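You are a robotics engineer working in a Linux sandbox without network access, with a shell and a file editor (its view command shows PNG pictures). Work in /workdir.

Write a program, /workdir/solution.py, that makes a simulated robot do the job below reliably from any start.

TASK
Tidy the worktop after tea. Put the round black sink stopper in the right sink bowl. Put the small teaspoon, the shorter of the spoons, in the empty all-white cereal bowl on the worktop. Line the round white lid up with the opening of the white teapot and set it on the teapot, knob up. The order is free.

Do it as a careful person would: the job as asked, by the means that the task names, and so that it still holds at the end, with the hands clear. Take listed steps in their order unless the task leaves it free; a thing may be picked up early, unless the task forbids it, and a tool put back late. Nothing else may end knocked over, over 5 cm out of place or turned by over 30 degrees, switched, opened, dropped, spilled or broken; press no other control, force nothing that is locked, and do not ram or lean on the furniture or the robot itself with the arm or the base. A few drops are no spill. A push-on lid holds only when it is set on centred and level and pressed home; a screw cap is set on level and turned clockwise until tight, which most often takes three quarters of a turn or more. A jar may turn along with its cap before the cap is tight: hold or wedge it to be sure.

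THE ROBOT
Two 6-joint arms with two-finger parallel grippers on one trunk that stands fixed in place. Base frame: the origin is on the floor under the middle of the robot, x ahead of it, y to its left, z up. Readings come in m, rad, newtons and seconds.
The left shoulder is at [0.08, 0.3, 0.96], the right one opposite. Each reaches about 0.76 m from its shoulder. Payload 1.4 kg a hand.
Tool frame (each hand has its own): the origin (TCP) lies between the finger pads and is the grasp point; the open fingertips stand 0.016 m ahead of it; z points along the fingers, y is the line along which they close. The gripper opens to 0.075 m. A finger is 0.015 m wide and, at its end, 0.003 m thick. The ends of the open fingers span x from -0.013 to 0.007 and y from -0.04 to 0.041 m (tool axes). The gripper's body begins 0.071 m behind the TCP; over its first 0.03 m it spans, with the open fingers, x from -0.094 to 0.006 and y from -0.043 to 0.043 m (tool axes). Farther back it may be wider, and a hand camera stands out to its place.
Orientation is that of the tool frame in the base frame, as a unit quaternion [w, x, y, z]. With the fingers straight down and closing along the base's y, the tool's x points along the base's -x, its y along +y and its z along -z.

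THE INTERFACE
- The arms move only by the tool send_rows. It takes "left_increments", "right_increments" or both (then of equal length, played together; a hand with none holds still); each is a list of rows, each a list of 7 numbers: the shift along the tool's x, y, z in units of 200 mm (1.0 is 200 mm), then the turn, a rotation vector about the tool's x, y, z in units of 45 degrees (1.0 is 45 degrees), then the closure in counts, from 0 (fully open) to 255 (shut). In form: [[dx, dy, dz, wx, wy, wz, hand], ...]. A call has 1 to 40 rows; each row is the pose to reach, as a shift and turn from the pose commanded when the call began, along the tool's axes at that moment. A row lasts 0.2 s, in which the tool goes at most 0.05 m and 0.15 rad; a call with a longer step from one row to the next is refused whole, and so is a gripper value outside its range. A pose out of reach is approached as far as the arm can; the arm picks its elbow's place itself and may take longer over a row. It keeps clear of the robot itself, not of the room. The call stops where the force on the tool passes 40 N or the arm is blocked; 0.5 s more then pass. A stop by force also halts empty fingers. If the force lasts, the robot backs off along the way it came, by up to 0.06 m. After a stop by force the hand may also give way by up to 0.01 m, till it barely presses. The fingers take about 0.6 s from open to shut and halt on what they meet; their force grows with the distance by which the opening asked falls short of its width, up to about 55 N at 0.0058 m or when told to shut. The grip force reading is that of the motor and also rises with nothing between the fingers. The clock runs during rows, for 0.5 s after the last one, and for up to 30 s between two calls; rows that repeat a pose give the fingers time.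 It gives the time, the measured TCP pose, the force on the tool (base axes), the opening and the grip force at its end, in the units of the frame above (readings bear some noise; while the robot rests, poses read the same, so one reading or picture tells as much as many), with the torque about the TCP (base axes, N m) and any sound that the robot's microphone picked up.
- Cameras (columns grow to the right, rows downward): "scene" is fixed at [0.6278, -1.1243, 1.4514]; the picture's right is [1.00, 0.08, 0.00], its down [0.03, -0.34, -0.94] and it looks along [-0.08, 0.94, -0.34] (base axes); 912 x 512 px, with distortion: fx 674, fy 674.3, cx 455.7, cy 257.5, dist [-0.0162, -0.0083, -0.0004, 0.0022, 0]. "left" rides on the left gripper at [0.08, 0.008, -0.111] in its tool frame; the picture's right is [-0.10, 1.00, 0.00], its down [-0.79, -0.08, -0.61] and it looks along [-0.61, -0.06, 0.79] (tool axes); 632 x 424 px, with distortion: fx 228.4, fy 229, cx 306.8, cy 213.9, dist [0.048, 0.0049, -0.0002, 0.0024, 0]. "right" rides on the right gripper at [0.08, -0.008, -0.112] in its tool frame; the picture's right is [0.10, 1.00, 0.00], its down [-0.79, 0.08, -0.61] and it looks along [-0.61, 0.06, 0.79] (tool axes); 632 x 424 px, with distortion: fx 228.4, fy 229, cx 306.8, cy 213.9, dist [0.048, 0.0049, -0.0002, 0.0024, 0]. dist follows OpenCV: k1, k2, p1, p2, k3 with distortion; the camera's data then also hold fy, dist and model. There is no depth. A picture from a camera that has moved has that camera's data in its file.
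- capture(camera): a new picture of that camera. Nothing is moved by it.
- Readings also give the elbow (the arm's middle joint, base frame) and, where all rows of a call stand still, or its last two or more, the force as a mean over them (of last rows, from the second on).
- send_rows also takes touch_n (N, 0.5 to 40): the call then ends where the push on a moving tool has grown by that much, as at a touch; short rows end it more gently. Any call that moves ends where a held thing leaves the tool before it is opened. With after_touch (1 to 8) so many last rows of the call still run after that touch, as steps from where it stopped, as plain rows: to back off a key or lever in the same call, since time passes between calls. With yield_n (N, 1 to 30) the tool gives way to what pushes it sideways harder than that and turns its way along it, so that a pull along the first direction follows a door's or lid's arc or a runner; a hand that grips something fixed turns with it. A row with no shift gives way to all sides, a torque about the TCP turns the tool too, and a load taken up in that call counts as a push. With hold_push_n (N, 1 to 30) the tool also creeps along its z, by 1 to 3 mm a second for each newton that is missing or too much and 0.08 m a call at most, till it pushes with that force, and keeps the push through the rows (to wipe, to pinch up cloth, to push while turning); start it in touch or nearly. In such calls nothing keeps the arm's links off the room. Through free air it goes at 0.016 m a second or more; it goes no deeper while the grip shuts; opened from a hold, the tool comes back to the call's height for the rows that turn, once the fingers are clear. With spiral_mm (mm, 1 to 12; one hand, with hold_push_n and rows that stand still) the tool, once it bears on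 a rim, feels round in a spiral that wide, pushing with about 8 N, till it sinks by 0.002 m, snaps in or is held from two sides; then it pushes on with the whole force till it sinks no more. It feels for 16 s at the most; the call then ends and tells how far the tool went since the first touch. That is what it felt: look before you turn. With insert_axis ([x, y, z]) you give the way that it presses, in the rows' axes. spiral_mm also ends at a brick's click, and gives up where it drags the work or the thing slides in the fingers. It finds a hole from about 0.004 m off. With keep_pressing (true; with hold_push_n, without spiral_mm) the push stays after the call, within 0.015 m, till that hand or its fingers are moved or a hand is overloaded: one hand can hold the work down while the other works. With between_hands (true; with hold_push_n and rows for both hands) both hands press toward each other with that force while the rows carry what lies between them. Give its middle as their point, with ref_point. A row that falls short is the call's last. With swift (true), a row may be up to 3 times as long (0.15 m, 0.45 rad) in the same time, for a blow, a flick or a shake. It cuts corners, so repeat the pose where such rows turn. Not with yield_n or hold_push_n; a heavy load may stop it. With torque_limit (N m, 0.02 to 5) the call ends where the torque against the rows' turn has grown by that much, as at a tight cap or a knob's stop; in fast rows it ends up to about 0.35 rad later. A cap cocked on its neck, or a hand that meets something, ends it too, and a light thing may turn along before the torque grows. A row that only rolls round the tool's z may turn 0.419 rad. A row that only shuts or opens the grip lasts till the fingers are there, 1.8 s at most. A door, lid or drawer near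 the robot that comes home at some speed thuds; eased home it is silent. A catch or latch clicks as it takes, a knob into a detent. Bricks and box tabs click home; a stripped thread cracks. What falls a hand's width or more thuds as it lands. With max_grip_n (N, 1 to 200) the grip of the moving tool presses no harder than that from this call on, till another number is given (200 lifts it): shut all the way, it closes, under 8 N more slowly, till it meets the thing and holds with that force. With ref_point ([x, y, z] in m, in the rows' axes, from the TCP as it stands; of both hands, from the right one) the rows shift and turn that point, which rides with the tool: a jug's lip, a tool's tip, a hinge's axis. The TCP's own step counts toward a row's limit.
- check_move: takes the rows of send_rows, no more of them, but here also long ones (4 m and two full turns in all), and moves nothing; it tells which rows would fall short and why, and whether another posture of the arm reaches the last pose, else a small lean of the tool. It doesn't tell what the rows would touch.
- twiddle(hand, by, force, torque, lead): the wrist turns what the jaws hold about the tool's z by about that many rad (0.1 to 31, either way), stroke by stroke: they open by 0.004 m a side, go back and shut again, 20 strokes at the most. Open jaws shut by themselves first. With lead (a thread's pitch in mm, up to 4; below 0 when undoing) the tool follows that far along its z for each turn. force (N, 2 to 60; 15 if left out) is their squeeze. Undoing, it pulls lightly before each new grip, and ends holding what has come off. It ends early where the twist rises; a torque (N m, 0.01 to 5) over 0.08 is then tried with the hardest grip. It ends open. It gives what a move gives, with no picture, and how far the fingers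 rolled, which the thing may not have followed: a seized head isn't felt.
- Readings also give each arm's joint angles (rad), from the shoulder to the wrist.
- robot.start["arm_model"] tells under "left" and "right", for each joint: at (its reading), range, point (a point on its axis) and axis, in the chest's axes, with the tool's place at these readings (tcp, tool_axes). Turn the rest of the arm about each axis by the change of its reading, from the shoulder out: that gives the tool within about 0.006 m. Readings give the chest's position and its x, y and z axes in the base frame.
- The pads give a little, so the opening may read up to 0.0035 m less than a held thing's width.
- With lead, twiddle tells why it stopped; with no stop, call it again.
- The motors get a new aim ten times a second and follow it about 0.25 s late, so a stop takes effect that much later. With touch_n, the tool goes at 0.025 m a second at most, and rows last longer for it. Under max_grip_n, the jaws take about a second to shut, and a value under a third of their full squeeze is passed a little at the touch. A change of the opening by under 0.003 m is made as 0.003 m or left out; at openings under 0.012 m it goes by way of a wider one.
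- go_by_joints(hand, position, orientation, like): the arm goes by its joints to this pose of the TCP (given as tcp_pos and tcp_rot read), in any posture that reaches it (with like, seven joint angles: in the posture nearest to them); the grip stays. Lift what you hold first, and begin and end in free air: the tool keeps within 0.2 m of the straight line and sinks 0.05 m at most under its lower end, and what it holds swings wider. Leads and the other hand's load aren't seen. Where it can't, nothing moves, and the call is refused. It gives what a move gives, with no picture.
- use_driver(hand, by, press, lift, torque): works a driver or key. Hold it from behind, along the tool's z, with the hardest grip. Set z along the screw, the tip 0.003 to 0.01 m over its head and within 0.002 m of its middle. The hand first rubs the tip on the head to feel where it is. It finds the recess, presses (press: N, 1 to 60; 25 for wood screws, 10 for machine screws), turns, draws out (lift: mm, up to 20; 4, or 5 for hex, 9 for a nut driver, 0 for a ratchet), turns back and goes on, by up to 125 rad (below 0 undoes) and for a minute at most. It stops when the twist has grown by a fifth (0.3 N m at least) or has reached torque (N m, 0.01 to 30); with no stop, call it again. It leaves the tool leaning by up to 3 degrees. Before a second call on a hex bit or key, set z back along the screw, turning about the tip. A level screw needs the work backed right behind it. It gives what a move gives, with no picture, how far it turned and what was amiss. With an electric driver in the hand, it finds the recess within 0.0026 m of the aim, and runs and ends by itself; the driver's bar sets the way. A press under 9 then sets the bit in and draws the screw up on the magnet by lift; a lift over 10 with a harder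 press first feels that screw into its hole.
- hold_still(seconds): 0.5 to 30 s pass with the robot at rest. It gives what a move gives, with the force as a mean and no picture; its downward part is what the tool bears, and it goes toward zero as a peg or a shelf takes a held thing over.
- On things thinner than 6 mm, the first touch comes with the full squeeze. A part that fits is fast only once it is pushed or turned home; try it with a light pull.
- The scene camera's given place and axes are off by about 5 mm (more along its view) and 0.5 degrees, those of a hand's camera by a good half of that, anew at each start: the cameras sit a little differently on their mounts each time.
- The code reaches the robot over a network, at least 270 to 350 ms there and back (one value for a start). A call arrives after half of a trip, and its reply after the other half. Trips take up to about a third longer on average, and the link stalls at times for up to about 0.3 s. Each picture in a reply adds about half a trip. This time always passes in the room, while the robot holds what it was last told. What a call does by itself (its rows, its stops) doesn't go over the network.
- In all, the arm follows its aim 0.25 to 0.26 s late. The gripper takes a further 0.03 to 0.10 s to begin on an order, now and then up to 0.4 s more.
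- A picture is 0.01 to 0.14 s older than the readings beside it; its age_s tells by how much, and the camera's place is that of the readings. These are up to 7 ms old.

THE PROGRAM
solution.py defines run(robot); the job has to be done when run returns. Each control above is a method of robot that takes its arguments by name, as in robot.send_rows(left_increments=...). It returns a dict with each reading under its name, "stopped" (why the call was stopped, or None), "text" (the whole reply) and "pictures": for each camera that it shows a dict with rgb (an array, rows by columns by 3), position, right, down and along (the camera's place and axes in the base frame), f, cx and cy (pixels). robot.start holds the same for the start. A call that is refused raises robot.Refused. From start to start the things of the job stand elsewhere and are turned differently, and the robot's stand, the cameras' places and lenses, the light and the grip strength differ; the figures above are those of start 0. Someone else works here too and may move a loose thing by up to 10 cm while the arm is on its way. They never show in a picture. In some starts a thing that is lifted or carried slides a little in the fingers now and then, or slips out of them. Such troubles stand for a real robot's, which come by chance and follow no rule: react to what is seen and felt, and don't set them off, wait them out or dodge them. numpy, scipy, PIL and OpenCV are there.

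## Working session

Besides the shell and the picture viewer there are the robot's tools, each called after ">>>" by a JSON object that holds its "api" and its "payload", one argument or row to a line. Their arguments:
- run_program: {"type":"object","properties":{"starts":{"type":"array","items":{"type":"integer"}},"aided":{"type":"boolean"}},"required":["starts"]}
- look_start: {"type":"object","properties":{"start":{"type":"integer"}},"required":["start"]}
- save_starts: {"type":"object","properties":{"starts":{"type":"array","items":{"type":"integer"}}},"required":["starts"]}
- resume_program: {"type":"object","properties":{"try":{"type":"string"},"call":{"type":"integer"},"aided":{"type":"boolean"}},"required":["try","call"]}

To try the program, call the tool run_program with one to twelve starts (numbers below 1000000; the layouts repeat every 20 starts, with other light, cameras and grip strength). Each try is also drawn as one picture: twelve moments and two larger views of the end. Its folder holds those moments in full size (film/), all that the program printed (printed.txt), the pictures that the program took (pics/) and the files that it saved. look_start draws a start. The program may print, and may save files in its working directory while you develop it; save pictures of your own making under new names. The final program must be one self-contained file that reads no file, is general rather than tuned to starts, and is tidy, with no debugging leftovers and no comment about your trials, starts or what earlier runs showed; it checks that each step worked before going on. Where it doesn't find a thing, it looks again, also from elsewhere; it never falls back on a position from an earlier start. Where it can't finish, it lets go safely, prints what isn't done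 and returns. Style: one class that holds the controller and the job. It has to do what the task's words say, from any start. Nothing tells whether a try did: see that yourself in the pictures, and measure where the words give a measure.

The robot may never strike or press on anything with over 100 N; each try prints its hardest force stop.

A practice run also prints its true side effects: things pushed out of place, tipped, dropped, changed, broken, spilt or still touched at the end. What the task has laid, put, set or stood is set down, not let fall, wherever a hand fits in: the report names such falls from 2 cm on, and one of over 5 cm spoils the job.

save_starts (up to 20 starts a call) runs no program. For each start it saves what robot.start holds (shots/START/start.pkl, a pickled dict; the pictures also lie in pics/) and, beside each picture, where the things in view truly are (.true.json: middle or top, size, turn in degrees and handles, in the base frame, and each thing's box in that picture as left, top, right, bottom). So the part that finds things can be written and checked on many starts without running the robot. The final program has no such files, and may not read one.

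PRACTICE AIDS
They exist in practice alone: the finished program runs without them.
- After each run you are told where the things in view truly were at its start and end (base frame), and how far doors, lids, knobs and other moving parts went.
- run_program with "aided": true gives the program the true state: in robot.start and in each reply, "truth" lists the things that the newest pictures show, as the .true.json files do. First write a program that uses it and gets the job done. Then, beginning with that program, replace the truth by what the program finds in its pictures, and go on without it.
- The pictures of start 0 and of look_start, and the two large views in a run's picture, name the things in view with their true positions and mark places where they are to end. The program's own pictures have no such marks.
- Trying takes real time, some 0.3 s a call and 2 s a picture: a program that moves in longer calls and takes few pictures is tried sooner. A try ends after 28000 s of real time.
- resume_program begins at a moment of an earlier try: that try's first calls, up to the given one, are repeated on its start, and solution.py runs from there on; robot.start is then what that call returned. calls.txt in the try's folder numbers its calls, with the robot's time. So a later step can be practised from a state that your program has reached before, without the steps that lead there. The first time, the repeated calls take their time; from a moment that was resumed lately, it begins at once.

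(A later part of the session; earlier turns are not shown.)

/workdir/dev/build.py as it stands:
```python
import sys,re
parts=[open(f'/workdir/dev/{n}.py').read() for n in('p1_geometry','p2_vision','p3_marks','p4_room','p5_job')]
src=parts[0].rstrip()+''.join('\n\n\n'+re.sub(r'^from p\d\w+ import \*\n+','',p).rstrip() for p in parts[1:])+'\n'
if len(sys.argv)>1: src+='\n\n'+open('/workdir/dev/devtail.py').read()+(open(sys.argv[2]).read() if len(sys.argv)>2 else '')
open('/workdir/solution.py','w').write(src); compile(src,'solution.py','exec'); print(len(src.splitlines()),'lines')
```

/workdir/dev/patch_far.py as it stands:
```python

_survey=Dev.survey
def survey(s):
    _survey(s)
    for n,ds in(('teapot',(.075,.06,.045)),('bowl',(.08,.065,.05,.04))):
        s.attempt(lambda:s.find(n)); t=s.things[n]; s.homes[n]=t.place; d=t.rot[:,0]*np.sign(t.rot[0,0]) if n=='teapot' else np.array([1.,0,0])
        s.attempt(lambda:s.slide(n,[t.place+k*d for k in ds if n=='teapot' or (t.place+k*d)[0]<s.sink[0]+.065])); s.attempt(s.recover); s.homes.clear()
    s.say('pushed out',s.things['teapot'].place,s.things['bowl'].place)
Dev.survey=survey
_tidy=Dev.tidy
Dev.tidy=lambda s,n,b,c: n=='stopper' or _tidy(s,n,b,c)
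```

View /workdir/dev/m.png

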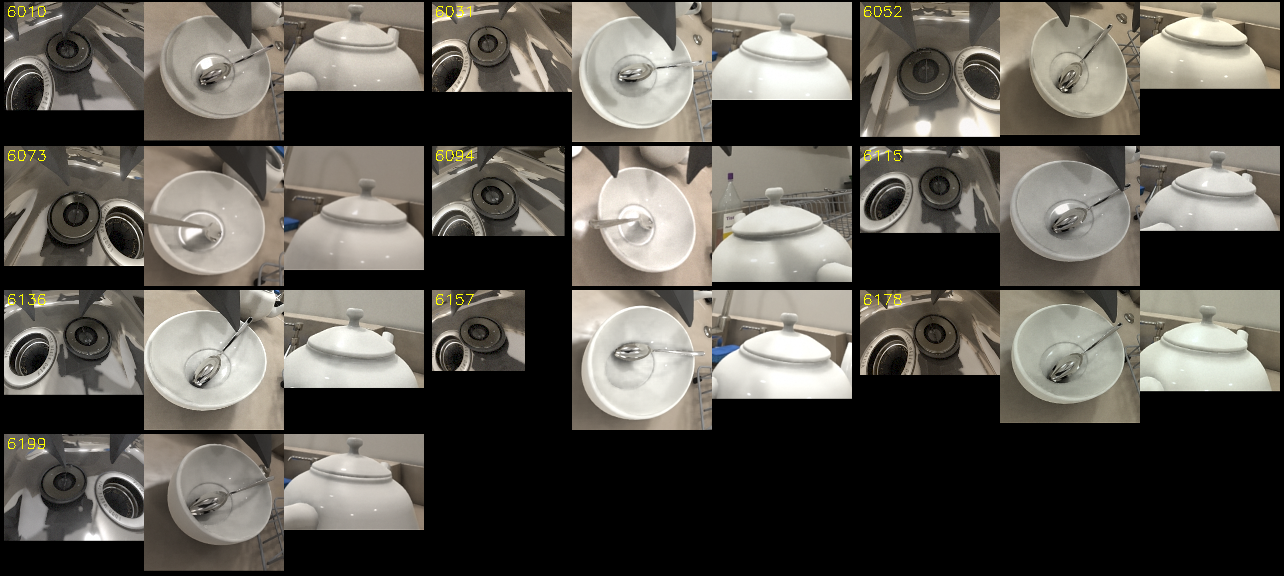

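>>> {"api": "run_program", "payload": {
  "starts": [7301,7424,7546,7668,7790,7813,7935,8057,8179,8202]
}}

```text
start 7301: the program ran to its end; ended at 317 s after 142 calls; force stops 0; side effects: none; picture: runs/035_start7301/film.png
truly, at the start (base frame, m): sink stopper middle [0.387, 0.188, 0.918], turned 49.0 degrees; teaspoon middle [0.398, -0.267, 0.917], turned 45.0 degrees; cereal bowl middle [0.583, -0.292, 0.944], turned -44.0 degrees; teapot lid middle [0.417, -0.08, 0.93], turned 56.0 degrees; teapot middle [0.646, -0.06, 0.969], turned 0.0 degrees; dirty mug middle [0.48, -0.568, 0.957], turned -90.0 degrees; dishwasher start button middle [0.349, -0.549, 0.771], slid to -0.0 (shut 0.0, open 0.002); dishwasher program dial middle [0.34, -0.271, 0.777], turned to 0.0 degrees (shut 0.0, open 240.0); dirty mug middle [0.46, -0.718, 0.957], turned -90.0 degrees; dishwasher power button middle [0.349, -0.213, 0.771], slid to -0.0 (shut 0.0, open 0.002)
truly, at the end (base frame, m): sink stopper middle [0.542, 0.184, 0.694], turned 15.0 degrees; teaspoon middle [0.552, -0.3, 0.958], turned 16.0 degrees; cereal bowl middle [0.583, -0.292, 0.944], turned -44.0 degrees; teapot lid middle [0.651, -0.06, 1.039], turned 40.0 degrees; teapot middle [0.646, -0.06, 0.969], turned 0.0 degrees; dirty mug middle [0.48, -0.568, 0.957], turned -90.0 degrees; dishwasher program dial middle [0.34, -0.271, 0.777], turned to 0.0 degrees (shut 0.0, open 240.0); dishwasher power button middle [0.349, -0.213, 0.771], slid to -0.0 (shut 0.0, open 0.002); dishwasher start button middle [0.349, -0.549, 0.771], slid to -0.0 (shut 0.0, open 0.002); dirty mug middle [0.46, -0.718, 0.957], turned -90.0 degrees; dirty fork middle [0.622, -0.54, 0.921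], turned -86.0 degrees
truly, parts that move: dishwasher start button slides from 0 (shut) to 2 (open) mm: -0 at the start, -0 to -0 on the way, -0 at the end; dishwasher program dial turns from 0 (shut) to 240 (open) degrees: 0 at the start, 0 to 0 on the way, 0 at the end; dishwasher power button slides from 0 (shut) to 2 (open) mm: -0 at the start, -0 to -0 on the way, -0 at the end; disposer button slides from 0 (shut) to 6 (open) mm: -0 at the start, -0 to -0 on the way, -0 at the end; tap spout turns from -50 (shut) to 50 (open) degrees: 50 at the start, 50 to 50 on the way, 50 at the end; soap pump slides from 0 (shut) to 14 (open) mm: -0 at the start, -0 to -0 on the way, -0 at the end; tap lever turns from 0 (shut) to 30 (open) degrees: 0 at the start, 0 to 0 on the way, 0 at the end; soap pump collar turns from 0 (shut) to 70 (open) degrees: 0 at the start, 0 to 0 on the way, 0 at the end
Done.

start 7424: the program ran to its end; ended at 326 s after 149 calls; force stops 0; side effects: none; picture: runs/035_start7424/film.png
truly, at the start (base frame, m): sink stopper middle [0.444, 0.302, 0.918], turned 108.0 degrees; teaspoon middle [0.432, -0.146, 0.917], turned 127.0 degrees; cereal bowl middle [0.614, -0.223, 0.944], turned -94.0 degrees; teapot lid middle [0.451, 0.028, 0.93], turned -98.0 degrees; teapot middle [0.696, -0.01, 0.969], turned 0.0 degrees; dishwasher program dial middle [0.39, -0.221, 0.777], turned to 0.0 degrees (shut 0.0, open 240.0); dishwasher power button middle [0.399, -0.163, 0.771], slid to -0.0 (shut 0.0, open 0.002); dishwasher start button middle [0.399, -0.499, 0.771], slid to -0.0 (shut 0.0, open 0.002); dirty mug middle [0.53, -0.518, 0.957], turned -90.0 degrees; dirty mug middle [0.51, -0.668, 0.957], turned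 -90.0 degrees; right sink cupboard door middle [0.411, 0.219, 0.495], turned to 0.0 degrees (shut 0.0, open 100.0); dirty fork middle [0.672, -0.49, 0.921], turned -86.0 degrees; dishwasher door middle [0.436, -0.261, 0.467], turned to -0.0 degrees (shut 0.0, open 88.0)
truly, at the end (base frame, m): sink stopper middle [0.588, 0.315, 0.694], turned 165.0 degrees; right sink bowl top [0.675, 0.277, 0.686], turned -90.0 degrees; teaspoon middle [0.642, -0.236, 0.958], turned 147.0 degrees; cereal bowl middle [0.614, -0.223, 0.944], turned -94.0 degrees; teapot lid middle [0.698, -0.011, 1.039], turned -54.0 degrees; teapot middle [0.696, -0.01, 0.969], turned 0.0 degrees; dirty mug middle [0.53, -0.518, 0.957], turned -90.0 degrees; dishwasher program dial middle [0.39, -0.221, 0.777], turned to 0.0 degrees (shut 0.0, open 240.0); dishwasher start button middle [0.399, -0.499, 0.771], slid to -0.0 (shut 0.0, open 0.002); dishwasher power button middle [0.399, -0.163, 0.771], slid to -0.0 (shut 0.0, open 0.002); dirty mug middle [0.51, -0.668, 0.957], turned -90.0 degrees
truly, parts that move: dishwasher program dial turns from 0 (shut) to 240 (open) degrees: 0 at the start, 0 to 0 on the way, 0 at the end; dishwasher power button slides from 0 (shut) to 2 (open) mm: -0 at the start, -0 to -0 on the way, -0 at the end; dishwasher start button slides from 0 (shut) to 2 (open) mm: -0 at the start, -0 to -0 on the way, -0 at the end; right sink cupboard door turns from 0 (shut) to 100 (open) degrees: 0 at the start, 0 to 0 on the way, 0 at the end; dishwasher door turns from 0 (shut) to 88 (open) degrees: -0 at the start, -0 to -0 on the way, -0 at the end; tap spout turns from -50 (shut) to 50 (open) degrees: 50 at the start, 50 to 50 on the way, 50 at the end; tap lever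 turns from 0 (shut) to 30 (open) degrees: 0 at the start, 0 to 0 on the way, 0 at the end; tap heat knob turns from 0 (shut) to 60 (open) degrees: 0 at the start, 0 to 0 on the way, 0 at the end
Done.

start 7546: the program ran to its end; ended at 318 s after 143 calls; force stops 0; side effects: none; picture: runs/035_start7546/film.png
truly, at the start (base frame, m): sink stopper middle [0.479, 0.287, 0.918], turned 57.0 degrees; teaspoon middle [0.472, -0.263, 0.917], turned -74.0 degrees; cereal bowl middle [0.689, -0.246, 0.944], turned 85.0 degrees; teapot lid middle [0.526, 0.014, 0.93], turned 163.0 degrees; teapot middle [0.739, -0.027, 0.969], turned -12.0 degrees; dishwasher program dial middle [0.44, -0.271, 0.777], turned to 0.0 degrees (shut 0.0, open 240.0); dishwasher power button middle [0.449, -0.213, 0.771], slid to -0.0 (shut 0.0, open 0.002); dishwasher start button middle [0.449, -0.549, 0.771], slid to -0.0 (shut 0.0, open 0.002); dirty mug middle [0.58, -0.568, 0.957], turned -90.0 degrees; right sink cupboard door middle [0.461, 0.169, 0.495], turned to 0.0 degrees (shut 0.0, open 100.0)
truly, at the end (base frame, m): sink stopper middle [0.655, 0.193, 0.694], turned 17.0 degrees; right sink bowl top [0.725, 0.227, 0.686], turned -90.0 degrees; teaspoon middle [0.718, -0.245, 0.957], turned -157.0 degrees; cereal bowl middle [0.689, -0.246, 0.944], turned 85.0 degrees; teapot lid middle [0.744, -0.028, 1.039], turned 179.0 degrees; teapot middle [0.74, -0.027, 0.969], turned -12.0 degrees; dishwasher program dial middle [0.44, -0.271, 0.777], turned to 0.0 degrees (shut 0.0, open 240.0); dishwasher power button middle [0.449, -0.213, 0.771], slid to -0.0 (shut 0.0, open 0.002); dirty mug middle [0.58, -0.568, 0.957], turned -90.0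 degrees; dishwasher start button middle [0.449, -0.549, 0.771], slid to -0.0 (shut 0.0, open 0.002)
truly, parts that move: dishwasher program dial turns from 0 (shut) to 240 (open) degrees: 0 at the start, 0 to 0 on the way, 0 at the end; dishwasher power button slides from 0 (shut) to 2 (open) mm: -0 at the start, -0 to -0 on the way, -0 at the end; dishwasher start button slides from 0 (shut) to 2 (open) mm: -0 at the start, -0 to -0 on the way, -0 at the end; right sink cupboard door turns from 0 (shut) to 100 (open) degrees: 0 at the start, 0 to 0 on the way, 0 at the end; tap lever turns from 0 (shut) to 30 (open) degrees: 0 at the start, 0 to 0 on the way, 0 at the end; soap pump slides from 0 (shut) to 14 (open) mm: -0 at the start, -0 to -0 on the way, -0 at the end; soap pump collar turns from 0 (shut) to 70 (open) degrees: 0 at the start, 0 to 0 on the way, 0 at the end; tap heat knob turns from 0 (shut) to 60 (open) degrees: 0 at the start, 0 to 0 on the way, 0 at the end
Done.

start 7668: the program ran to its end; ended at 309 s after 145 calls; force stops 0; side effects: none; picture: runs/035_start7668/film.png
truly, at the start (base frame, m): sink stopper middle [0.431, 0.184, 0.918], turned 134.0 degrees; right sink bowl top [0.675, 0.277, 0.686], turned -90.0 degrees; teaspoon middle [0.515, -0.164, 0.917], turned -92.0 degrees; cereal bowl middle [0.66, -0.201, 0.944], turned 94.0 degrees; teapot lid middle [0.457, -0.025, 0.93], turned 9.0 degrees; teapot middle [0.696, -0.01, 0.969], turned 0.0 degrees; dishwasher program dial middle [0.39, -0.221, 0.777], turned to 0.0 degrees (shut 0.0, open 240.0); dishwasher power button middle [0.399, -0.163, 0.771], slid to -0.0 (shut 0.0, open 0.002); dishwasher start button middle [0.399, -0.499, 0.771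], slid to -0.0 (shut 0.0, open 0.002); dirty mug middle [0.53, -0.518, 0.957], turned -90.0 degrees; right sink cupboard door middle [0.411, 0.219, 0.495], turned to 0.0 degrees (shut 0.0, open 100.0); dirty mug middle [0.51, -0.668, 0.957], turned -90.0 degrees; dirty fork middle [0.672, -0.49, 0.921], turned -86.0 degrees; dishwasher door middle [0.436, -0.261, 0.467], turned to -0.0 degrees (shut 0.0, open 88.0)
truly, at the end (base frame, m): sink stopper middle [0.594, 0.314, 0.694], turned 165.0 degrees; right sink bowl top [0.675, 0.277, 0.686], turned -90.0 degrees; teaspoon middle [0.689, -0.201, 0.957], turned -161.0 degrees; cereal bowl middle [0.66, -0.201, 0.944], turned 94.0 degrees; teapot lid middle [0.699, -0.009, 1.039], turned 45.0 degrees; teapot middle [0.696, -0.01, 0.969], turned 0.0 degrees; dirty mug middle [0.53, -0.518, 0.957], turned -90.0 degrees; dishwasher start button middle [0.399, -0.499, 0.771], slid to -0.0 (shut 0.0, open 0.002); dishwasher program dial middle [0.39, -0.221, 0.777], turned to 0.0 degrees (shut 0.0, open 240.0); dishwasher power button middle [0.399, -0.163, 0.771], slid to -0.0 (shut 0.0, open 0.002); dirty mug middle [0.51, -0.668, 0.957], turned -90.0 degrees
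truly, parts that move: dishwasher program dial turns from 0 (shut) to 240 (open) degrees: 0 at the start, 0 to 0 on the way, 0 at the end; dishwasher power button slides from 0 (shut) to 2 (open) mm: -0 at the start, -0 to -0 on the way, -0 at the end; dishwasher start button slides from 0 (shut) to 2 (open) mm: -0 at the start, -0 to -0 on the way, -0 at the end; right sink cupboard door turns from 0 (shut) to 100 (open) degrees: 0 at the start, 0 to 0 on the way, 0 at the end; dishwasher door turns from 0 (shut) to 88 (open) degrees: -0 at the start, -0 to -0 on the way, -0 at the end; tap spout turns from -50 (shut) to 50 (open) degrees: 50 at the start, 50 to 50 on the way, 50 at the end; soap pump slides from 0 (shut) to 14 (open) mm: -0 at the start, -0 to -0 on the way, -0 at the end; soap pump collar turns from 0 (shut) to 70 (open) degrees: 0 at the start, 0 to 0 on the way, 0 at the end
Done.

start 7790: the program ran to its end; ended at 307 s after 142 calls; force stops 0; side effects: none; picture: runs/035_start7790/film.png
truly, at the start (base frame, m): sink stopper middle [0.421, 0.276, 0.918], turned -163.0 degrees; teaspoon middle [0.452, -0.228, 0.917], turned -119.0 degrees; cereal bowl middle [0.646, -0.27, 0.944], turned 82.0 degrees; teapot lid middle [0.445, -0.005, 0.93], turned -161.0 degrees; teapot middle [0.739, -0.061, 0.969], turned 176.0 degrees; dishwasher program dial middle [0.39, -0.271, 0.777], turned to 0.0 degrees (shut 0.0, open 240.0); dishwasher start button middle [0.399, -0.549, 0.771], slid to -0.0 (shut 0.0, open 0.002); dirty mug middle [0.53, -0.568, 0.957], turned -90.0 degrees; right sink cupboard door middle [0.411, 0.169, 0.495], turned to 0.0 degrees (shut 0.0, open 100.0); dishwasher door middle [0.436,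 -0.311, 0.467], turned to -0.0 degrees (shut 0.0, open 88.0)
truly, at the end (base frame, m): sink stopper middle [0.602, 0.188, 0.694], turned -165.0 degrees; right sink bowl top [0.675, 0.227, 0.686], turned -90.0 degrees; cereal bowl middle [0.646, -0.27, 0.944], turned 82.0 degrees; teapot lid middle [0.736, -0.062, 1.039], turned -157.0 degrees; teapot middle [0.739, -0.061, 0.969], turned 176.0 degrees; dishwasher program dial middle [0.39, -0.271, 0.777], turned to 0.0 degrees (shut 0.0, open 240.0); dirty mug middle [0.53, -0.568, 0.957], turned -90.0 degrees; dishwasher power button middle [0.399, -0.213, 0.771], slid to -0.0 (shut 0.0, open 0.002); dishwasher start button middle [0.399, -0.549, 0.771], slid to -0.0 (shut 0.0, open 0.002); dirty mug middle [0.51, -0.718, 0.957], turned -90.0 degrees
truly, parts that move: dishwasher program dial turns from 0 (shut) to 240 (open) degrees: 0 at the start, 0 to 0 on the way, 0 at the end; dishwasher start button slides from 0 (shut) to 2 (open) mm: -0 at the start, -0 to -0 on the way, -0 at the end; right sink cupboard door turns from 0 (shut) to 100 (open) degrees: 0 at the start, 0 to 0 on the way, 0 at the end; dishwasher door turns from 0 (shut) to 88 (open) degrees: -0 at the start, -0 to -0 on the way, -0 at the end; dishwasher power button slides from 0 (shut) to 2 (open) mm: -0 at the start, -0 to -0 on the way, -0 at the end; disposer button slides from 0 (shut) to 6 (open) mm: -0 at the start, -0 to -0 on the way, -0 at the end; tap spout turns from -50 (shut) to 50 (open) degrees: 50 at the start, 50 to 50 on the way, 50 at the end; soap pump slides from 0 (shut) to 14 (open) mm: -0 at the start, -0 to -0 on the way, -0 at the end
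Done.

start 7813: the program ran to its end; ended at 337 s after 151 calls; force stops 0; side effects: none; picture: runs/035_start7813/film.png
truly, at the start (base frame, m): sink stopper middle [0.423, 0.233, 0.918], turned -65.0 degrees; right sink bowl top [0.675, 0.277, 0.686], turned -90.0 degrees; teaspoon middle [0.457, -0.192, 0.917], turned 5.0 degrees; cereal bowl middle [0.658, -0.172, 0.944], turned 177.0 degrees; teapot lid middle [0.421, 0.069, 0.93], turned 87.0 degrees; teapot middle [0.696, -0.01, 0.969], turned 0.0 degrees; dishwasher program dial middle [0.39, -0.221, 0.777], turned to 0.0 degrees (shut 0.0, open 240.0); dishwasher power button middle [0.399, -0.163, 0.771], slid to -0.0 (shut 0.0, open 0.002); dishwasher start button middle [0.399, -0.499, 0.771], slid to -0.0 (shut 0.0, open 0.002); dirty mug middle [0.53, -0.518, 0.957], turned -90.0 degrees; right sink cupboard door middle [0.411, 0.219, 0.495], turned to 0.0 degrees (shut 0.0, open 100.0); dirty mug middle [0.51, -0.668, 0.957], turned -90.0 degrees; dirty fork middle [0.672, -0.49, 0.921], turned -86.0 degrees; dishwasher door middle [0.436, -0.261, 0.467], turned to -0.0 degrees (shut 0.0, open 88.0)
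truly, at the end (base frame, m): sink stopper middle [0.606, 0.277, 0.694], turned 0.0 degrees; right sink bowl top [0.675, 0.277, 0.686], turned -90.0 degrees; teaspoon middle [0.626, -0.173, 0.958], turned 0.0 degrees; cereal bowl middle [0.658, -0.172, 0.944], turned 177.0 degrees; teapot lid middle [0.702, -0.009, 1.039], turned 107.0 degrees; teapot middle [0.696, -0.01, 0.969], turned 0.0 degrees; dirty mug middle [0.53, -0.518, 0.957], turned -90.0 degrees; dishwasher start button middle [0.399, -0.499, 0.771], slid to -0.0 (shut 0.0, open 0.002); dishwasher program dial middle [0.39, -0.221, 0.777], turned to 0.0 degrees (shut 0.0, open 240.0); dishwasher power button middle [0.399, -0.163, 0.771], slid to -0.0 (shut 0.0, open 0.002); dirty mug middle [0.51, -0.668, 0.957], turned -90.0 degrees
truly, parts that move: dishwasher program dial turns from 0 (shut) to 240 (open) degrees: 0 at the start, 0 to 0 on the way, 0 at the end; dishwasher power button slides from 0 (shut) to 2 (open) mm: -0 at the start, -0 to -0 on the way, -0 at the end; dishwasher start button slides from 0 (shut) to 2 (open) mm: -0 at the start, -0 to -0 on the way, -0 at the end; right sink cupboard door turns from 0 (shut) to 100 (open) degrees: 0 at the start, 0 to 0 on the way, 0 at the end; dishwasher door turns from 0 (shut) to 88 (open) degrees: -0 at the start, -0 to -0 on the way, -0 at the end; tap spout turns from -50 (shut) to 50 (open) degrees: 50 at the start, 50 to 50 on the way, 50 at the end; tap lever turns from 0 (shut) to 30 (open) degrees: 0 at the start, 0 to 0 on the way, 0 at the end; tap heat knob turns from 0 (shut) to 60 (open) degrees: 0 at the start, 0 to 0 on the way, 0 at the end
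Done.

start 7935: the program ran to its end; ended at 301 s after 139 calls; force stops 0; side effects: none; picture: runs/035_start7935/film.png
truly, at the start (base frame, m): sink stopper middle [0.425, 0.155, 0.918], turned -174.0 degrees; right sink bowl top [0.675, 0.227, 0.686], turned -90.0 degrees; teaspoon middle [0.431, -0.216, 0.917], turned -151.0 degrees; cereal bowl middle [0.621, -0.285, 0.944], turned -59.0 degrees; teapot lid middle [0.462, -0.09, 0.93], turned -27.0 degrees; teapot middle [0.708, -0.083, 0.969], turned 179.0 degrees; dishwasher program dial middle [0.39, -0.271, 0.777], turned to 0.0 degrees (shut 0.0, open 240.0); dishwasher power button middle [0.399, -0.213, 0.771], slid to -0.0 (shut 0.0, open 0.002); dishwasher start button middle [0.399, -0.549, 0.771], slid to -0.0 (shut 0.0, open 0.002); dirty mug middle [0.53, -0.568, 0.957], turned -90.0 degrees; right sink cupboard door middle [0.411, 0.169, 0.495], turned to 0.0 degrees (shut 0.0, open 100.0); dishwasher door middle [0.436, -0.311, 0.467], turned to -0.0 degrees (shut 0.0, open 88.0); dirty fork middle [0.672, -0.54, 0.921], turned -86.0 degrees
truly, at the end (base frame, m): sink stopper middle [0.59, 0.181, 0.694], turned -165.0 degrees; right sink bowl top [0.675, 0.227, 0.686], turned -90.0 degrees; cereal bowl middle [0.621, -0.285, 0.944], turned -59.0 degrees; teapot lid middle [0.703, -0.085, 1.039], turned -19.0 degrees; teapot middle [0.708, -0.083, 0.969], turned 180.0 degrees; dishwasher program dial middle [0.39, -0.271, 0.777], turned to 0.0 degrees (shut 0.0, open 240.0); dirty mug middle [0.53, -0.568, 0.957], turned -90.0 degrees; dishwasher power button middle [0.399, -0.213, 0.771], slid to -0.0 (shut 0.0, open 0.002); dishwasher start button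 middle [0.399, -0.549, 0.771], slid to -0.0 (shut 0.0, open 0.002); dirty mug middle [0.51, -0.718, 0.957], turned -90.0 degrees
truly, parts that move: dishwasher program dial turns from 0 (shut) to 240 (open) degrees: 0 at the start, 0 to 0 on the way, 0 at the end; dishwasher power button slides from 0 (shut) to 2 (open) mm: -0 at the start, -0 to -0 on the way, -0 at the end; dishwasher start button slides from 0 (shut) to 2 (open) mm: -0 at the start, -0 to -0 on the way, -0 at the end; right sink cupboard door turns from 0 (shut) to 100 (open) degrees: 0 at the start, 0 to 0 on the way, 0 at the end; dishwasher door turns from 0 (shut) to 88 (open) degrees: -0 at the start, -0 to -0 on the way, -0 at the end; tap spout turns from -50 (shut) to 50 (open) degrees: 50 at the start, 50 to 50 on the way, 50 at the end; soap pump slides from 0 (shut) to 14 (open) mm: -0 at the start, -0 to -0 on the way, -0 at the end; tap lever turns from 0 (shut) to 30 (open) degrees: 0 at the start, 0 to 0 on the way, 0 at the end
Done.

start 8057: the program ran to its end; ended at 350 s after 159 calls; force stops 0; side effects: none; picture: runs/035_start8057/film.png
truly, at the start (base frame, m): sink stopper middle [0.493, 0.148, 0.918], turned -4.0 degrees; teaspoon middle [0.524, -0.227, 0.917], turned 89.0 degrees; cereal bowl middle [0.679, -0.255, 0.944], turned 79.0 degrees; teapot lid middle [0.464, -0.042, 0.93], turned -176.0 degrees; teapot middle [0.696, -0.044, 0.969], turned 158.0 degrees; dishwasher program dial middle [0.44, -0.271, 0.777], turned to 0.0 degrees (shut 0.0, open 240.0); dishwasher power button middle [0.449, -0.213, 0.771], slid to -0.0 (shut 0.0, open 0.002); dishwasher start button middle [0.449, -0.549, 0.771], slid to -0.0 (shut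 0.0, open 0.002); dirty mug middle [0.58, -0.568, 0.957], turned -90.0 degrees; right sink cupboard door middle [0.461, 0.169, 0.495], turned to 0.0 degrees (shut 0.0, open 100.0)
truly, at the end (base frame, m): sink stopper middle [0.664, 0.186, 0.694], turned 15.0 degrees; right sink bowl top [0.725, 0.227, 0.686], turned -90.0 degrees; teaspoon middle [0.709, -0.247, 0.958], turned 170.0 degrees; cereal bowl middle [0.679, -0.255, 0.944], turned 79.0 degrees; teapot lid middle [0.695, -0.042, 1.039], turned -154.0 degrees; teapot middle [0.696, -0.044, 0.969], turned 158.0 degrees; dishwasher program dial middle [0.44, -0.271, 0.777], turned to 0.0 degrees (shut 0.0, open 240.0); dishwasher power button middle [0.449, -0.213, 0.771], slid to -0.0 (shut 0.0, open 0.002); dirty mug middle [0.58, -0.568, 0.957], turned -90.0 degrees; dishwasher start button middle [0.449, -0.549, 0.771], slid to -0.0 (shut 0.0, open 0.002)
truly, parts that move: dishwasher program dial turns from 0 (shut) to 240 (open) degrees: 0 at the start, 0 to 0 on the way, 0 at the end; dishwasher power button slides from 0 (shut) to 2 (open) mm: -0 at the start, -0 to -0 on the way, -0 at the end; dishwasher start button slides from 0 (shut) to 2 (open) mm: -0 at the start, -0 to -0 on the way, -0 at the end; right sink cupboard door turns from 0 (shut) to 100 (open) degrees: 0 at the start, 0 to 0 on the way, 0 at the end; soap pump slides from 0 (shut) to 14 (open) mm: -0 at the start, -0 to -0 on the way, -0 at the end; soap pump collar turns from 0 (shut) to 70 (open) degrees: 0 at the start, 0 to 0 on the way, 0 at the end; tap lever turns from 0 (shut) to 30 (open) degrees: 0 at the start, 0 to 0 on the way, 0 at the end; tap heat knob turns from 0 (shut) to 60 (open) degrees: 0 at the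 start, 0 to 0 on the way, 0 at the end
Done.

start 8179: the program ran to its end; ended at 319 s after 144 calls; force stops 0; side effects: none; picture: runs/035_start8179/film.png
truly, at the start (base frame, m): sink stopper middle [0.436, 0.284, 0.918], turned -36.0 degrees; right sink bowl top [0.675, 0.277, 0.686], turned -90.0 degrees; teaspoon middle [0.506, -0.172, 0.917], turned 172.0 degrees; cereal bowl middle [0.7, -0.18, 0.944], turned -90.0 degrees; teapot lid middle [0.451, 0.085, 0.93], turned 111.0 degrees; teapot middle [0.701, 0.033, 0.969], turned 178.0 degrees; dishwasher program dial middle [0.39, -0.221, 0.777], turned to 0.0 degrees (shut 0.0, open 240.0); dishwasher power button middle [0.399, -0.163, 0.771], slid to -0.0 (shut 0.0, open 0.002); dishwasher start button middle [0.399, -0.499, 0.771], slid to -0.0 (shut 0.0, open 0.002); dirty mug middle [0.53, -0.518, 0.957], turned -90.0 degrees; right sink cupboard door middle [0.411, 0.219, 0.495], turned to 0.0 degrees (shut 0.0, open 100.0); dirty mug middle [0.51, -0.668, 0.957], turned -90.0 degrees; dirty fork middle [0.672, -0.49, 0.921], turned -86.0 degrees; dishwasher door middle [0.436, -0.261, 0.467], turned to -0.0 degrees (shut 0.0, open 88.0)
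truly, at the end (base frame, m): sink stopper middle [0.59, 0.318, 0.694], turned -15.0 degrees; right sink bowl top [0.675, 0.277, 0.686], turned -90.0 degrees; teaspoon middle [0.728, -0.176, 0.957], turned -167.0 degrees; cereal bowl middle [0.7, -0.18, 0.944], turned -90.0 degrees; teapot lid middle [0.697, 0.033, 1.039], turned 147.0 degrees; teapot middle [0.701, 0.033, 0.969], turned 178.0 degrees; dirty mug middle [0.53, -0.518, 0.957], turned -90.0 degrees; dishwasher program dial middle [0.39, -0.221, 0.777], turned to 0.0 degrees (shut 0.0, open 240.0); dishwasher start button middle [0.399, -0.499, 0.771], slid to -0.0 (shut 0.0, open 0.002); dishwasher power button middle [0.399, -0.163, 0.771], slid to -0.0 (shut 0.0, open 0.002); dirty mug middle [0.51, -0.668, 0.957], turned -90.0 degrees
truly, parts that move: dishwasher program dial turns from 0 (shut) to 240 (open) degrees: 0 at the start, 0 to 0 on the way, 0 at the end; dishwasher power button slides from 0 (shut) to 2 (open) mm: -0 at the start, -0 to -0 on the way, -0 at the end; dishwasher start button slides from 0 (shut) to 2 (open) mm: -0 at the start, -0 to -0 on the way, -0 at the end; right sink cupboard door turns from 0 (shut) to 100 (open) degrees: 0 at the start, 0 to 0 on the way, 0 at the end; dishwasher door turns from 0 (shut) to 88 (open) degrees: -0 at the start, -0 to -0 on the way, -0 at the end; tap spout turns from -50 (shut) to 50 (open) degrees: 50 at the start, 50 to 50 on the way, 50 at the end; tap lever turns from 0 (shut) to 30 (open) degrees: 0 at the start, 0 to 0 on the way, 0 at the end; tap heat knob turns from 0 (shut) to 60 (open) degrees: 0 at the start, 0 to 0 on the way, 0 at the end
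Done.

start 8202: the program ran to its end; ended at 321 s after 144 calls; force stops 0; side effects: none; picture: runs/035_start8202/film.png
truly, at the start (base frame, m): sink stopper middle [0.432, 0.053, 0.918], turned -115.0 degrees; teaspoon middle [0.53, -0.291, 0.917], turned 86.0 degrees; cereal bowl middle [0.7, -0.28, 0.944], turned -90.0 degrees; teapot lid middle [0.424, -0.09, 0.93], turned 57.0 degrees; teapot middle [0.709, -0.091, 0.969], turned -177.0 degrees; dishwasher program dial middle [0.39, -0.321, 0.777], turned to 0.0 degrees (shut 0.0, open 240.0); dishwasher power button middle [0.399, -0.263, 0.771], slid to -0.0 (shut 0.0, open 0.002); dishwasher start button middle [0.399, -0.599, 0.771], slid to -0.0 (shut 0.0, open 0.002); dirty mug middle [0.53, -0.618, 0.957], turned -90.0 degrees; left sink cupboard door middle [0.411, 0.473, 0.495], turned to 0.0 degrees (shut 0.0, open 88.0); dishwasher door middle [0.436, -0.361, 0.467], turned to -0.0 degrees (shut 0.0, open 88.0); right sink cupboard door middle [0.411, 0.119, 0.495], turned to 0.0 degrees (shut 0.0, open 100.0)
truly, at the end (base frame, m): sink stopper middle [0.605, 0.135, 0.694], turned -165.0 degrees; right sink bowl top [0.675, 0.177, 0.686], turned -90.0 degrees; teaspoon middle [0.724, -0.264, 0.957], turned -152.0 degrees; cereal bowl middle [0.7, -0.28, 0.944], turned -90.0 degrees; teapot lid middle [0.708, -0.09, 1.039], turned 97.0 degrees; teapot middle [0.709, -0.091, 0.969], turned -177.0 degrees; dishwasher program dial middle [0.39, -0.321, 0.777], turned to 0.0 degrees (shut 0.0, open 240.0); dishwasher power button middle [0.399, -0.263, 0.771], slid to -0.0 (shut 0.0, open 0.002); dirty mug middle [0.53, -0.618, 0.957], turned -90.0 degrees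; dishwasher start button middle [0.399, -0.599, 0.771], slid to -0.0 (shut 0.0, open 0.002)
truly, parts that move: dishwasher program dial turns from 0 (shut) to 240 (open) degrees: 0 at the start, 0 to 0 on the way, 0 at the end; dishwasher power button slides from 0 (shut) to 2 (open) mm: -0 at the start, -0 to -0 on the way, -0 at the end; dishwasher start button slides from 0 (shut) to 2 (open) mm: -0 at the start, -0 to -0 on the way, -0 at the end; left sink cupboard door turns from 0 (shut) to 88 (open) degrees: 0 at the start, 0 to 0 on the way, 0 at the end; dishwasher door turns from 0 (shut) to 88 (open) degrees: -0 at the start, -0 to -0 on the way, -0 at the end; right sink cupboard door turns from 0 (shut) to 100 (open) degrees: 0 at the start, 0 to 0 on the way, 0 at the end; tap spout turns from -50 (shut) to 50 (open) degrees: 50 at the start, 50 to 50 on the way, 50 at the end; tap lever turns from 0 (shut) to 30 (open) degrees: 0 at the start, 0 to 0 on the way, 0 at the end
Done.
```

```bash
cd /workdir/dev; python ends.py 35 && echo ok; cmp ../solution.py ../solution_clean_v5.py && echo same
```

```text
ok
same
```

>>> {"api": "run_program", "payload": {
  "starts": [5168,5042],
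  "aided": true
}}

```text
start 5168: the program ran to its end; ended at 323 s after 151 calls; force stops 0; side effects: none; picture: runs/036_start5168/film.png
truly, at the start (base frame, m): sink stopper middle [0.431, 0.184, 0.918], turned 134.0 degrees; teaspoon middle [0.515, -0.164, 0.917], turned -92.0 degrees; cereal bowl middle [0.66, -0.201, 0.944], turned 94.0 degrees; teapot lid middle [0.457, -0.025, 0.93], turned 9.0 degrees; teapot middle [0.696, -0.01, 0.969], turned 0.0 degrees; dishwasher program dial middle [0.39, -0.221, 0.777], turned to 0.0 degrees (shut 0.0, open 240.0); dishwasher power button middle [0.399, -0.163, 0.771], slid to -0.0 (shut 0.0, open 0.002); dishwasher start button middle [0.399, -0.499, 0.771], slid to -0.0 (shut 0.0, open 0.002); dirty mug middle [0.53, -0.518, 0.957], turned -90.0 degrees; right sink cupboard door middle [0.411, 0.219, 0.495], turned to 0.0 degrees (shut 0.0, open 100.0); dirty fork middle [0.672, -0.49, 0.921], turned -86.0 degrees; dishwasher door middle [0.436, -0.261, 0.467], turned to -0.0 degrees (shut 0.0, open 88.0)
truly, at the end (base frame, m): sink stopper middle [0.593, 0.314, 0.694], turned 165.0 degrees; right sink bowl top [0.675, 0.277, 0.686], turned -90.0 degrees; teaspoon middle [0.686, -0.199, 0.958], turned -154.0 degrees; cereal bowl middle [0.66, -0.201, 0.944], turned 94.0 degrees; teapot lid middle [0.699, -0.012, 1.039], turned 25.0 degrees; teapot middle [0.696, -0.01, 0.969], turned 0.0 degrees; dirty mug middle [0.53, -0.518, 0.957], turned -90.0 degrees; dishwasher start button middle [0.399, -0.499, 0.771], slid to -0.0 (shut 0.0, open 0.002); dishwasher program dial middle [0.39, -0.221, 0.777], turned to 0.0 degrees (shut 0.0, open 240.0); dishwasher power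 button middle [0.399, -0.163, 0.771], slid to -0.0 (shut 0.0, open 0.002); dirty mug middle [0.51, -0.668, 0.957], turned -90.0 degrees
truly, parts that move: dishwasher program dial turns from 0 (shut) to 240 (open) degrees: 0 at the start, 0 to 0 on the way, 0 at the end; dishwasher power button slides from 0 (shut) to 2 (open) mm: -0 at the start, -0 to -0 on the way, -0 at the end; dishwasher start button slides from 0 (shut) to 2 (open) mm: -0 at the start, -0 to -0 on the way, -0 at the end; right sink cupboard door turns from 0 (shut) to 100 (open) degrees: 0 at the start, 0 to 0 on the way, 0 at the end; dishwasher door turns from 0 (shut) to 88 (open) degrees: -0 at the start, -0 to -0 on the way, -0 at the end; tap spout turns from -50 (shut) to 50 (open) degrees: 50 at the start, 50 to 50 on the way, 50 at the end; soap pump slides from 0 (shut) to 14 (open) mm: -0 at the start, -0 to -0 on the way, -0 at the end; soap pump collar turns from 0 (shut) to 70 (open) degrees: 0 at the start, 0 to 0 on the way, 0 at the end
Done.

start 5042: the program ran to its end; ended at 321 s after 143 calls; force stops 0; side effects: none; picture: runs/036_start5042/film.png
truly, at the start (base frame, m): sink stopper middle [0.432, 0.053, 0.918], turned -115.0 degrees; teaspoon middle [0.53, -0.291, 0.917], turned 86.0 degrees; cereal bowl middle [0.7, -0.28, 0.944], turned -90.0 degrees; teapot lid middle [0.424, -0.09, 0.93], turned 57.0 degrees; teapot middle [0.709, -0.091, 0.969], turned -177.0 degrees; dishwasher program dial middle [0.39, -0.321, 0.777], turned to 0.0 degrees (shut 0.0, open 240.0); dishwasher power button middle [0.399, -0.263, 0.771], slid to -0.0 (shut 0.0, open 0.002); dishwasher start button middle [0.399, -0.599, 0.771], slid to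 -0.0 (shut 0.0, open 0.002); dirty mug middle [0.53, -0.618, 0.957], turned -90.0 degrees; left sink cupboard door middle [0.411, 0.473, 0.495], turned to 0.0 degrees (shut 0.0, open 88.0); dishwasher door middle [0.436, -0.361, 0.467], turned to -0.0 degrees (shut 0.0, open 88.0); right sink cupboard door middle [0.411, 0.119, 0.495], turned to 0.0 degrees (shut 0.0, open 100.0)
truly, at the end (base frame, m): sink stopper middle [0.607, 0.133, 0.694], turned -166.0 degrees; right sink bowl top [0.675, 0.177, 0.686], turned -90.0 degrees; teaspoon middle [0.727, -0.273, 0.957], turned 177.0 degrees; cereal bowl middle [0.7, -0.28, 0.944], turned -90.0 degrees; teapot lid middle [0.705, -0.093, 1.039], turned 105.0 degrees; teapot middle [0.709, -0.091, 0.969], turned -177.0 degrees; dishwasher program dial middle [0.39, -0.321, 0.777], turned to 0.0 degrees (shut 0.0, open 240.0); dishwasher power button middle [0.399, -0.263, 0.771], slid to -0.0 (shut 0.0, open 0.002); dirty mug middle [0.53, -0.618, 0.957], turned -90.0 degrees; dishwasher start button middle [0.399, -0.599, 0.771], slid to -0.0 (shut 0.0, open 0.002)
truly, parts that move: dishwasher program dial turns from 0 (shut) to 240 (open) degrees: 0 at the start, 0 to 0 on the way, 0 at the end; dishwasher power button slides from 0 (shut) to 2 (open) mm: -0 at the start, -0 to -0 on the way, -0 at the end; dishwasher start button slides from 0 (shut) to 2 (open) mm: -0 at the start, -0 to -0 on the way, -0 at the end; left sink cupboard door turns from 0 (shut) to 88 (open) degrees: 0 at the start, 0 to 0 on the way, 0 at the end; dishwasher door turns from 0 (shut) to 88 (open) degrees: -0 at the start, -0 to -0 on the way, -0 at the end; right sink cupboard door turns from 0 (shut) to 100 (open) degrees: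 0 at the start, 0 to 0 on the way, 0 at the end; tap spout turns from -50 (shut) to 50 (open) degrees: 50 at the start, 50 to 50 on the way, 50 at the end; tap lever turns from 0 (shut) to 30 (open) degrees: 0 at the start, 0 to 0 on the way, 0 at the end
Done.
```

View /workdir/dev/m.png

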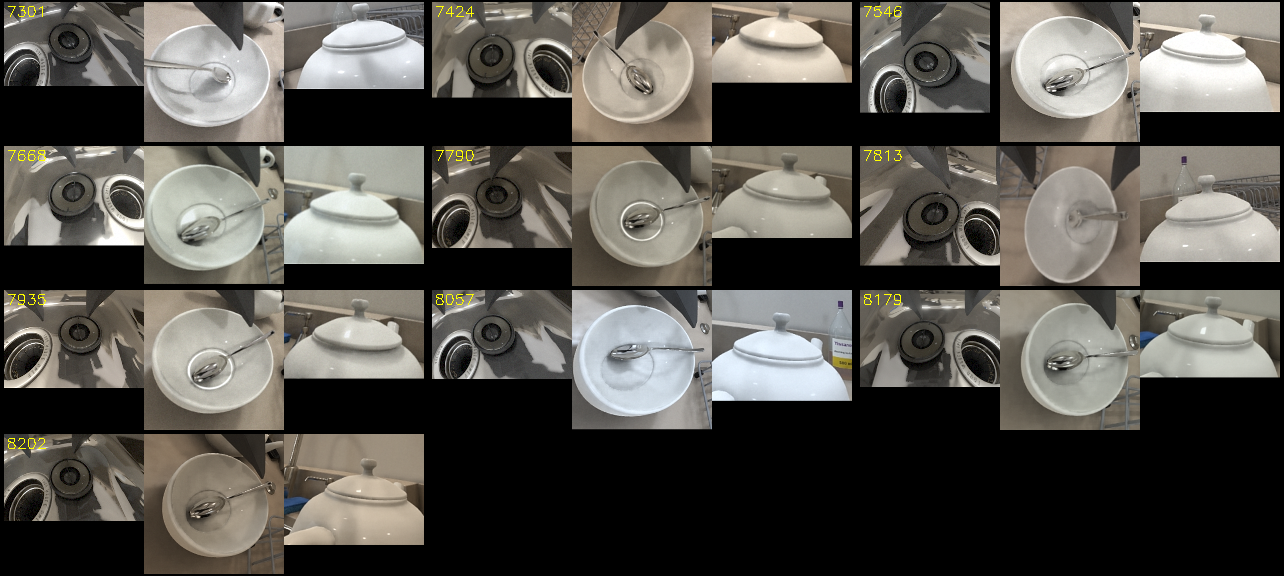

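```bash
cd /workdir/dev; python build.py dev patch_far.py
```

```text
1612 lines
```

>>> {"api": "run_program", "payload": {
  "starts": [4053,4040],
  "aided": true
}}

```text
start 4053: the program ran to its end; ended at 679 s after 309 calls; force stops 0; side effects: teapot was pushed out of place; picture: runs/037_start4053/film.png
truly, at the start (base frame, m): sink stopper middle [0.423, 0.233, 0.918], turned -65.0 degrees; teaspoon middle [0.457, -0.192, 0.917], turned 5.0 degrees; cereal bowl middle [0.658, -0.172, 0.944], turned 177.0 degrees; teapot lid middle [0.421, 0.069, 0.93], turned 87.0 degrees; teapot middle [0.696, -0.01, 0.969], turned 0.0 degrees; dishwasher program dial middle [0.39, -0.221, 0.777], turned to 0.0 degrees (shut 0.0, open 240.0); dishwasher power button middle [0.399, -0.163, 0.771], slid to -0.0 (shut 0.0, open 0.002); dishwasher start button middle [0.399, -0.499, 0.771], slid to -0.0 (shut 0.0, open 0.002); dirty mug middle [0.53, -0.518, 0.957], turned -90.0 degrees; right sink cupboard door middle [0.411, 0.219, 0.495], turned to 0.0 degrees (shut 0.0, open 100.0); dirty mug middle [0.51, -0.668, 0.957], turned -90.0 degrees; dirty fork middle [0.672, -0.49, 0.921], turned -86.0 degrees; dishwasher door middle [0.436, -0.261, 0.467], turned to -0.0 degrees (shut 0.0, open 88.0)
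truly, at the end (base frame, m): sink stopper middle [0.423, 0.233, 0.918], turned -65.0 degrees; teaspoon middle [0.709, -0.136, 0.954], turned -102.0 degrees; cereal bowl middle [0.69, -0.163, 0.944], turned 179.0 degrees; teapot lid middle [0.751, -0.014, 1.039], turned 39.0 degrees; teapot middle [0.75, -0.012, 0.969], turned -7.0 degrees; dirty mug middle [0.53, -0.518, 0.957], turned -90.0 degrees; dishwasher start button middle [0.399, -0.499, 0.771], slid to -0.0 (shut 0.0, open 0.002); dishwasher program dial middle [0.39, -0.221, 0.777], turned to 0.0 degrees (shut 0.0, open 240.0); dishwasher power button middle [0.399, -0.163, 0.771], slid to -0.0 (shut 0.0, open 0.002); dirty mug middle [0.51, -0.668, 0.957], turned -90.0 degrees
truly, parts that move: dishwasher program dial turns from 0 (shut) to 240 (open) degrees: 0 at the start, 0 to 0 on the way, 0 at the end; dishwasher power button slides from 0 (shut) to 2 (open) mm: -0 at the start, -0 to -0 on the way, -0 at the end; dishwasher start button slides from 0 (shut) to 2 (open) mm: -0 at the start, -0 to -0 on the way, -0 at the end; right sink cupboard door turns from 0 (shut) to 100 (open) degrees: 0 at the start, 0 to 0 on the way, 0 at the end; dishwasher door turns from 0 (shut) to 88 (open) degrees: -0 at the start, -0 to -0 on the way, -0 at the end; tap spout turns from -50 (shut) to 50 (open) degrees: 50 at the start, 50 to 50 on the way, 50 at the end; disposer button slides from 0 (shut) to 6 (open) mm: -0 at the start, -0 to -0 on the way, -0 at the end; soap pump collar turns from 0 (shut) to 70 (open) degrees: 0 at the start, 0 to 0 on the way, 0 at the end
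Done.

start 4040: the program ran to its end; ended at 847 s after 374 calls; force stops 0; side effects: teapot was pushed out of place; picture: runs/037_start4040/film.png
truly, at the start (base frame, m): sink stopper middle [0.427, 0.199, 0.918], turned 68.0 degrees; teaspoon middle [0.532, -0.207, 0.917], turned -73.0 degrees; cereal bowl middle [0.7, -0.18, 0.944], turned -90.0 degrees; teapot lid middle [0.436, -0.019, 0.93], turned -46.0 degrees; teapot middle [0.696, -0.01, 0.969], turned 0.0 degrees; dishwasher program dial middle [0.39, -0.221, 0.777], turned to 0.0 degrees (shut 0.0, open 240.0); dishwasher start button middle [0.399, -0.499, 0.771], slid to -0.0 (shut 0.0, open 0.002); dirty mug middle [0.53, -0.518, 0.957], turned -90.0 degrees; right sink cupboard door middle [0.411, 0.219, 0.495], turned to 0.0 degrees (shut 0.0, open 100.0); dirty fork middle [0.672, -0.49, 0.921], turned -86.0 degrees; dishwasher door middle [0.436, -0.261, 0.467], turned to -0.0 degrees (shut 0.0, open 88.0)
truly, at the end (base frame, m): sink stopper middle [0.427, 0.199, 0.918], turned 68.0 degrees; right sink bowl top [0.675, 0.277, 0.686], turned -90.0 degrees; teaspoon middle [0.731, -0.182, 0.957], turned -159.0 degrees; cereal bowl middle [0.7, -0.18, 0.944], turned -90.0 degrees; teapot lid middle [0.76, 0.007, 1.039], turned -48.0 degrees; teapot middle [0.756, 0.007, 0.969], turned -3.0 degrees; dirty mug middle [0.53, -0.518, 0.957], turned -90.0 degrees; dishwasher start button middle [0.399, -0.499, 0.771], slid to -0.0 (shut 0.0, open 0.002); dishwasher program dial middle [0.39, -0.221, 0.777], turned to 0.0 degrees (shut 0.0, open 240.0); dishwasher power button middle [0.399, -0.163, 0.771], slid to -0.0 (shut 0.0, open 0.002); dirty mug middle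 [0.51, -0.668, 0.957], turned -90.0 degrees
truly, parts that move: dishwasher program dial turns from 0 (shut) to 240 (open) degrees: 0 at the start, 0 to 0 on the way, 0 at the end; dishwasher start button slides from 0 (shut) to 2 (open) mm: -0 at the start, -0 to -0 on the way, -0 at the end; right sink cupboard door turns from 0 (shut) to 100 (open) degrees: 0 at the start, 0 to 0 on the way, 0 at the end; dishwasher door turns from 0 (shut) to 88 (open) degrees: -0 at the start, -0 to -0 on the way, -0 at the end; dishwasher power button slides from 0 (shut) to 2 (open) mm: -0 at the start, -0 to -0 on the way, -0 at the end; tap spout turns from -50 (shut) to 50 (open) degrees: 50 at the start, 50 to 50 on the way, 50 at the end; disposer button slides from 0 (shut) to 6 (open) mm: -0 at the start, -0 to -0 on the way, -0 at the end; soap pump slides from 0 (shut) to 14 (open) mm: -0 at the start, -0 to -0 on the way, -0 at the end
Trouble: stopped in row 10 (right hand): the held thing left the tool; the commanded pose is now the measured one.
Trouble: the spoon does not show in the bowl.
Trouble: the teapot was not found.
Trouble: the teapot was not found.
Not done: the teapot is out of place.
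```

```bash
cd /workdir; cp solution_clean_v5.py solution.py; for s in 4053 4040; do grep -E "drag |TRUTH (teapot|cereal)|FAIL|pushed|end " runs/037_start$s/trace.txt | cut -c1-130; echo; done
```

```text
[32] drag teapot r h0 t75 m0.7 [ 0.708 -0.006] -> [ 0.783 -0.006]
   [50] TRUTH teapot [0.696, -0.01, 0.969] -> [0.763, 0.0, 0.969] 1.0 0
[56] drag bowl r h37 t61 m1.8 [ 0.667 -0.174] -> [ 0.732 -0.174]
   [72] TRUTH cereal bowl [0.658, -0.172, 0.944] -> [0.715, -0.162, 0.946] 179.0 4
[75] pushed out [ 0.783 -0.006  0.91 ] [ 0.732 -0.174  0.912]
[80] drag bowl r h52 t61 m1.9 [ 0.722 -0.158] -> [ 0.692 -0.158]
   [94] TRUTH cereal bowl [0.713, -0.161, 0.944] -> [0.69, -0.164, 0.945] 179.0 2
[100] drag spoon r h5 t25 m1.4 [ 0.464 -0.192] -> [ 0.464 -0.194]
[196] drag teapot l h-9 t67 m1.1 [0.773 0.003] -> [0.713 0.003]
   [213] TRUTH teapot [0.763, 0.0, 0.969] -> [0.713, -0.001, 0.969] -4.0 0
   [282] TRUTH teapot lid [0.715, 0.0, 1.072] -> [0.719, -0.003, 1.039] 42.0 0
[282] drag teapot l h-12 t67 m1.4 [0.727 0.006] -> [0.773 0.003]
   [298] TRUTH teapot lid [0.719, -0.003, 1.039] -> [0.751, -0.014, 1.039] 39.0 0
   [298] TRUTH teapot [0.713, -0.001, 0.969] -> [0.75, -0.012, 0.969] -7.0 0
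[309] end 678.3 cpu 39 pics 51

[30] drag teapot r h18 t67 m-0.9 [ 0.704 -0.01 ] -> [ 0.779 -0.01 ]
   [47] TRUTH teapot [0.696, -0.01, 0.969] -> [0.764, 0.002, 0.969] 3.0 0
[53] pushed out [ 0.779 -0.01   0.91 ] [ 0.707 -0.184  0.912]
[73] FAIL Trouble: stopped in row 10 (right hand): the held thing left the tool; the commanded pose is now the measured one.
[76] FAIL Trouble: the spoon does not show in the bowl.
[153] drag teapot l h-15 t67 m-0.1 [0.772 0.001] -> [0.712 0.001]
   [167] TRUTH teapot [0.764, 0.002, 0.969] -> [0.715, -0.004, 0.97] -4.0 2
   [239] TRUTH teapot lid [0.716, -0.004, 1.071] -> [0.721, -0.005, 1.039] -48.0 0
[239] drag teapot r h-3 t75 m1.0 [ 0.724 -0.007] -> [0.772 0.001]
   [254] TRUTH teapot lid [0.721, -0.005, 1.039] -> [0.76, 0.007, 1.039] -48.0 0
   [254] TRUTH teapot [0.716, -0.005, 0.969] -> [0.756, 0.007, 0.969] -3.0 0
[320] FAIL Trouble: the teapot was not found.
[372] FAIL Trouble: the teapot was not found.
[374] end 847.1 cpu 42 pics 79
```

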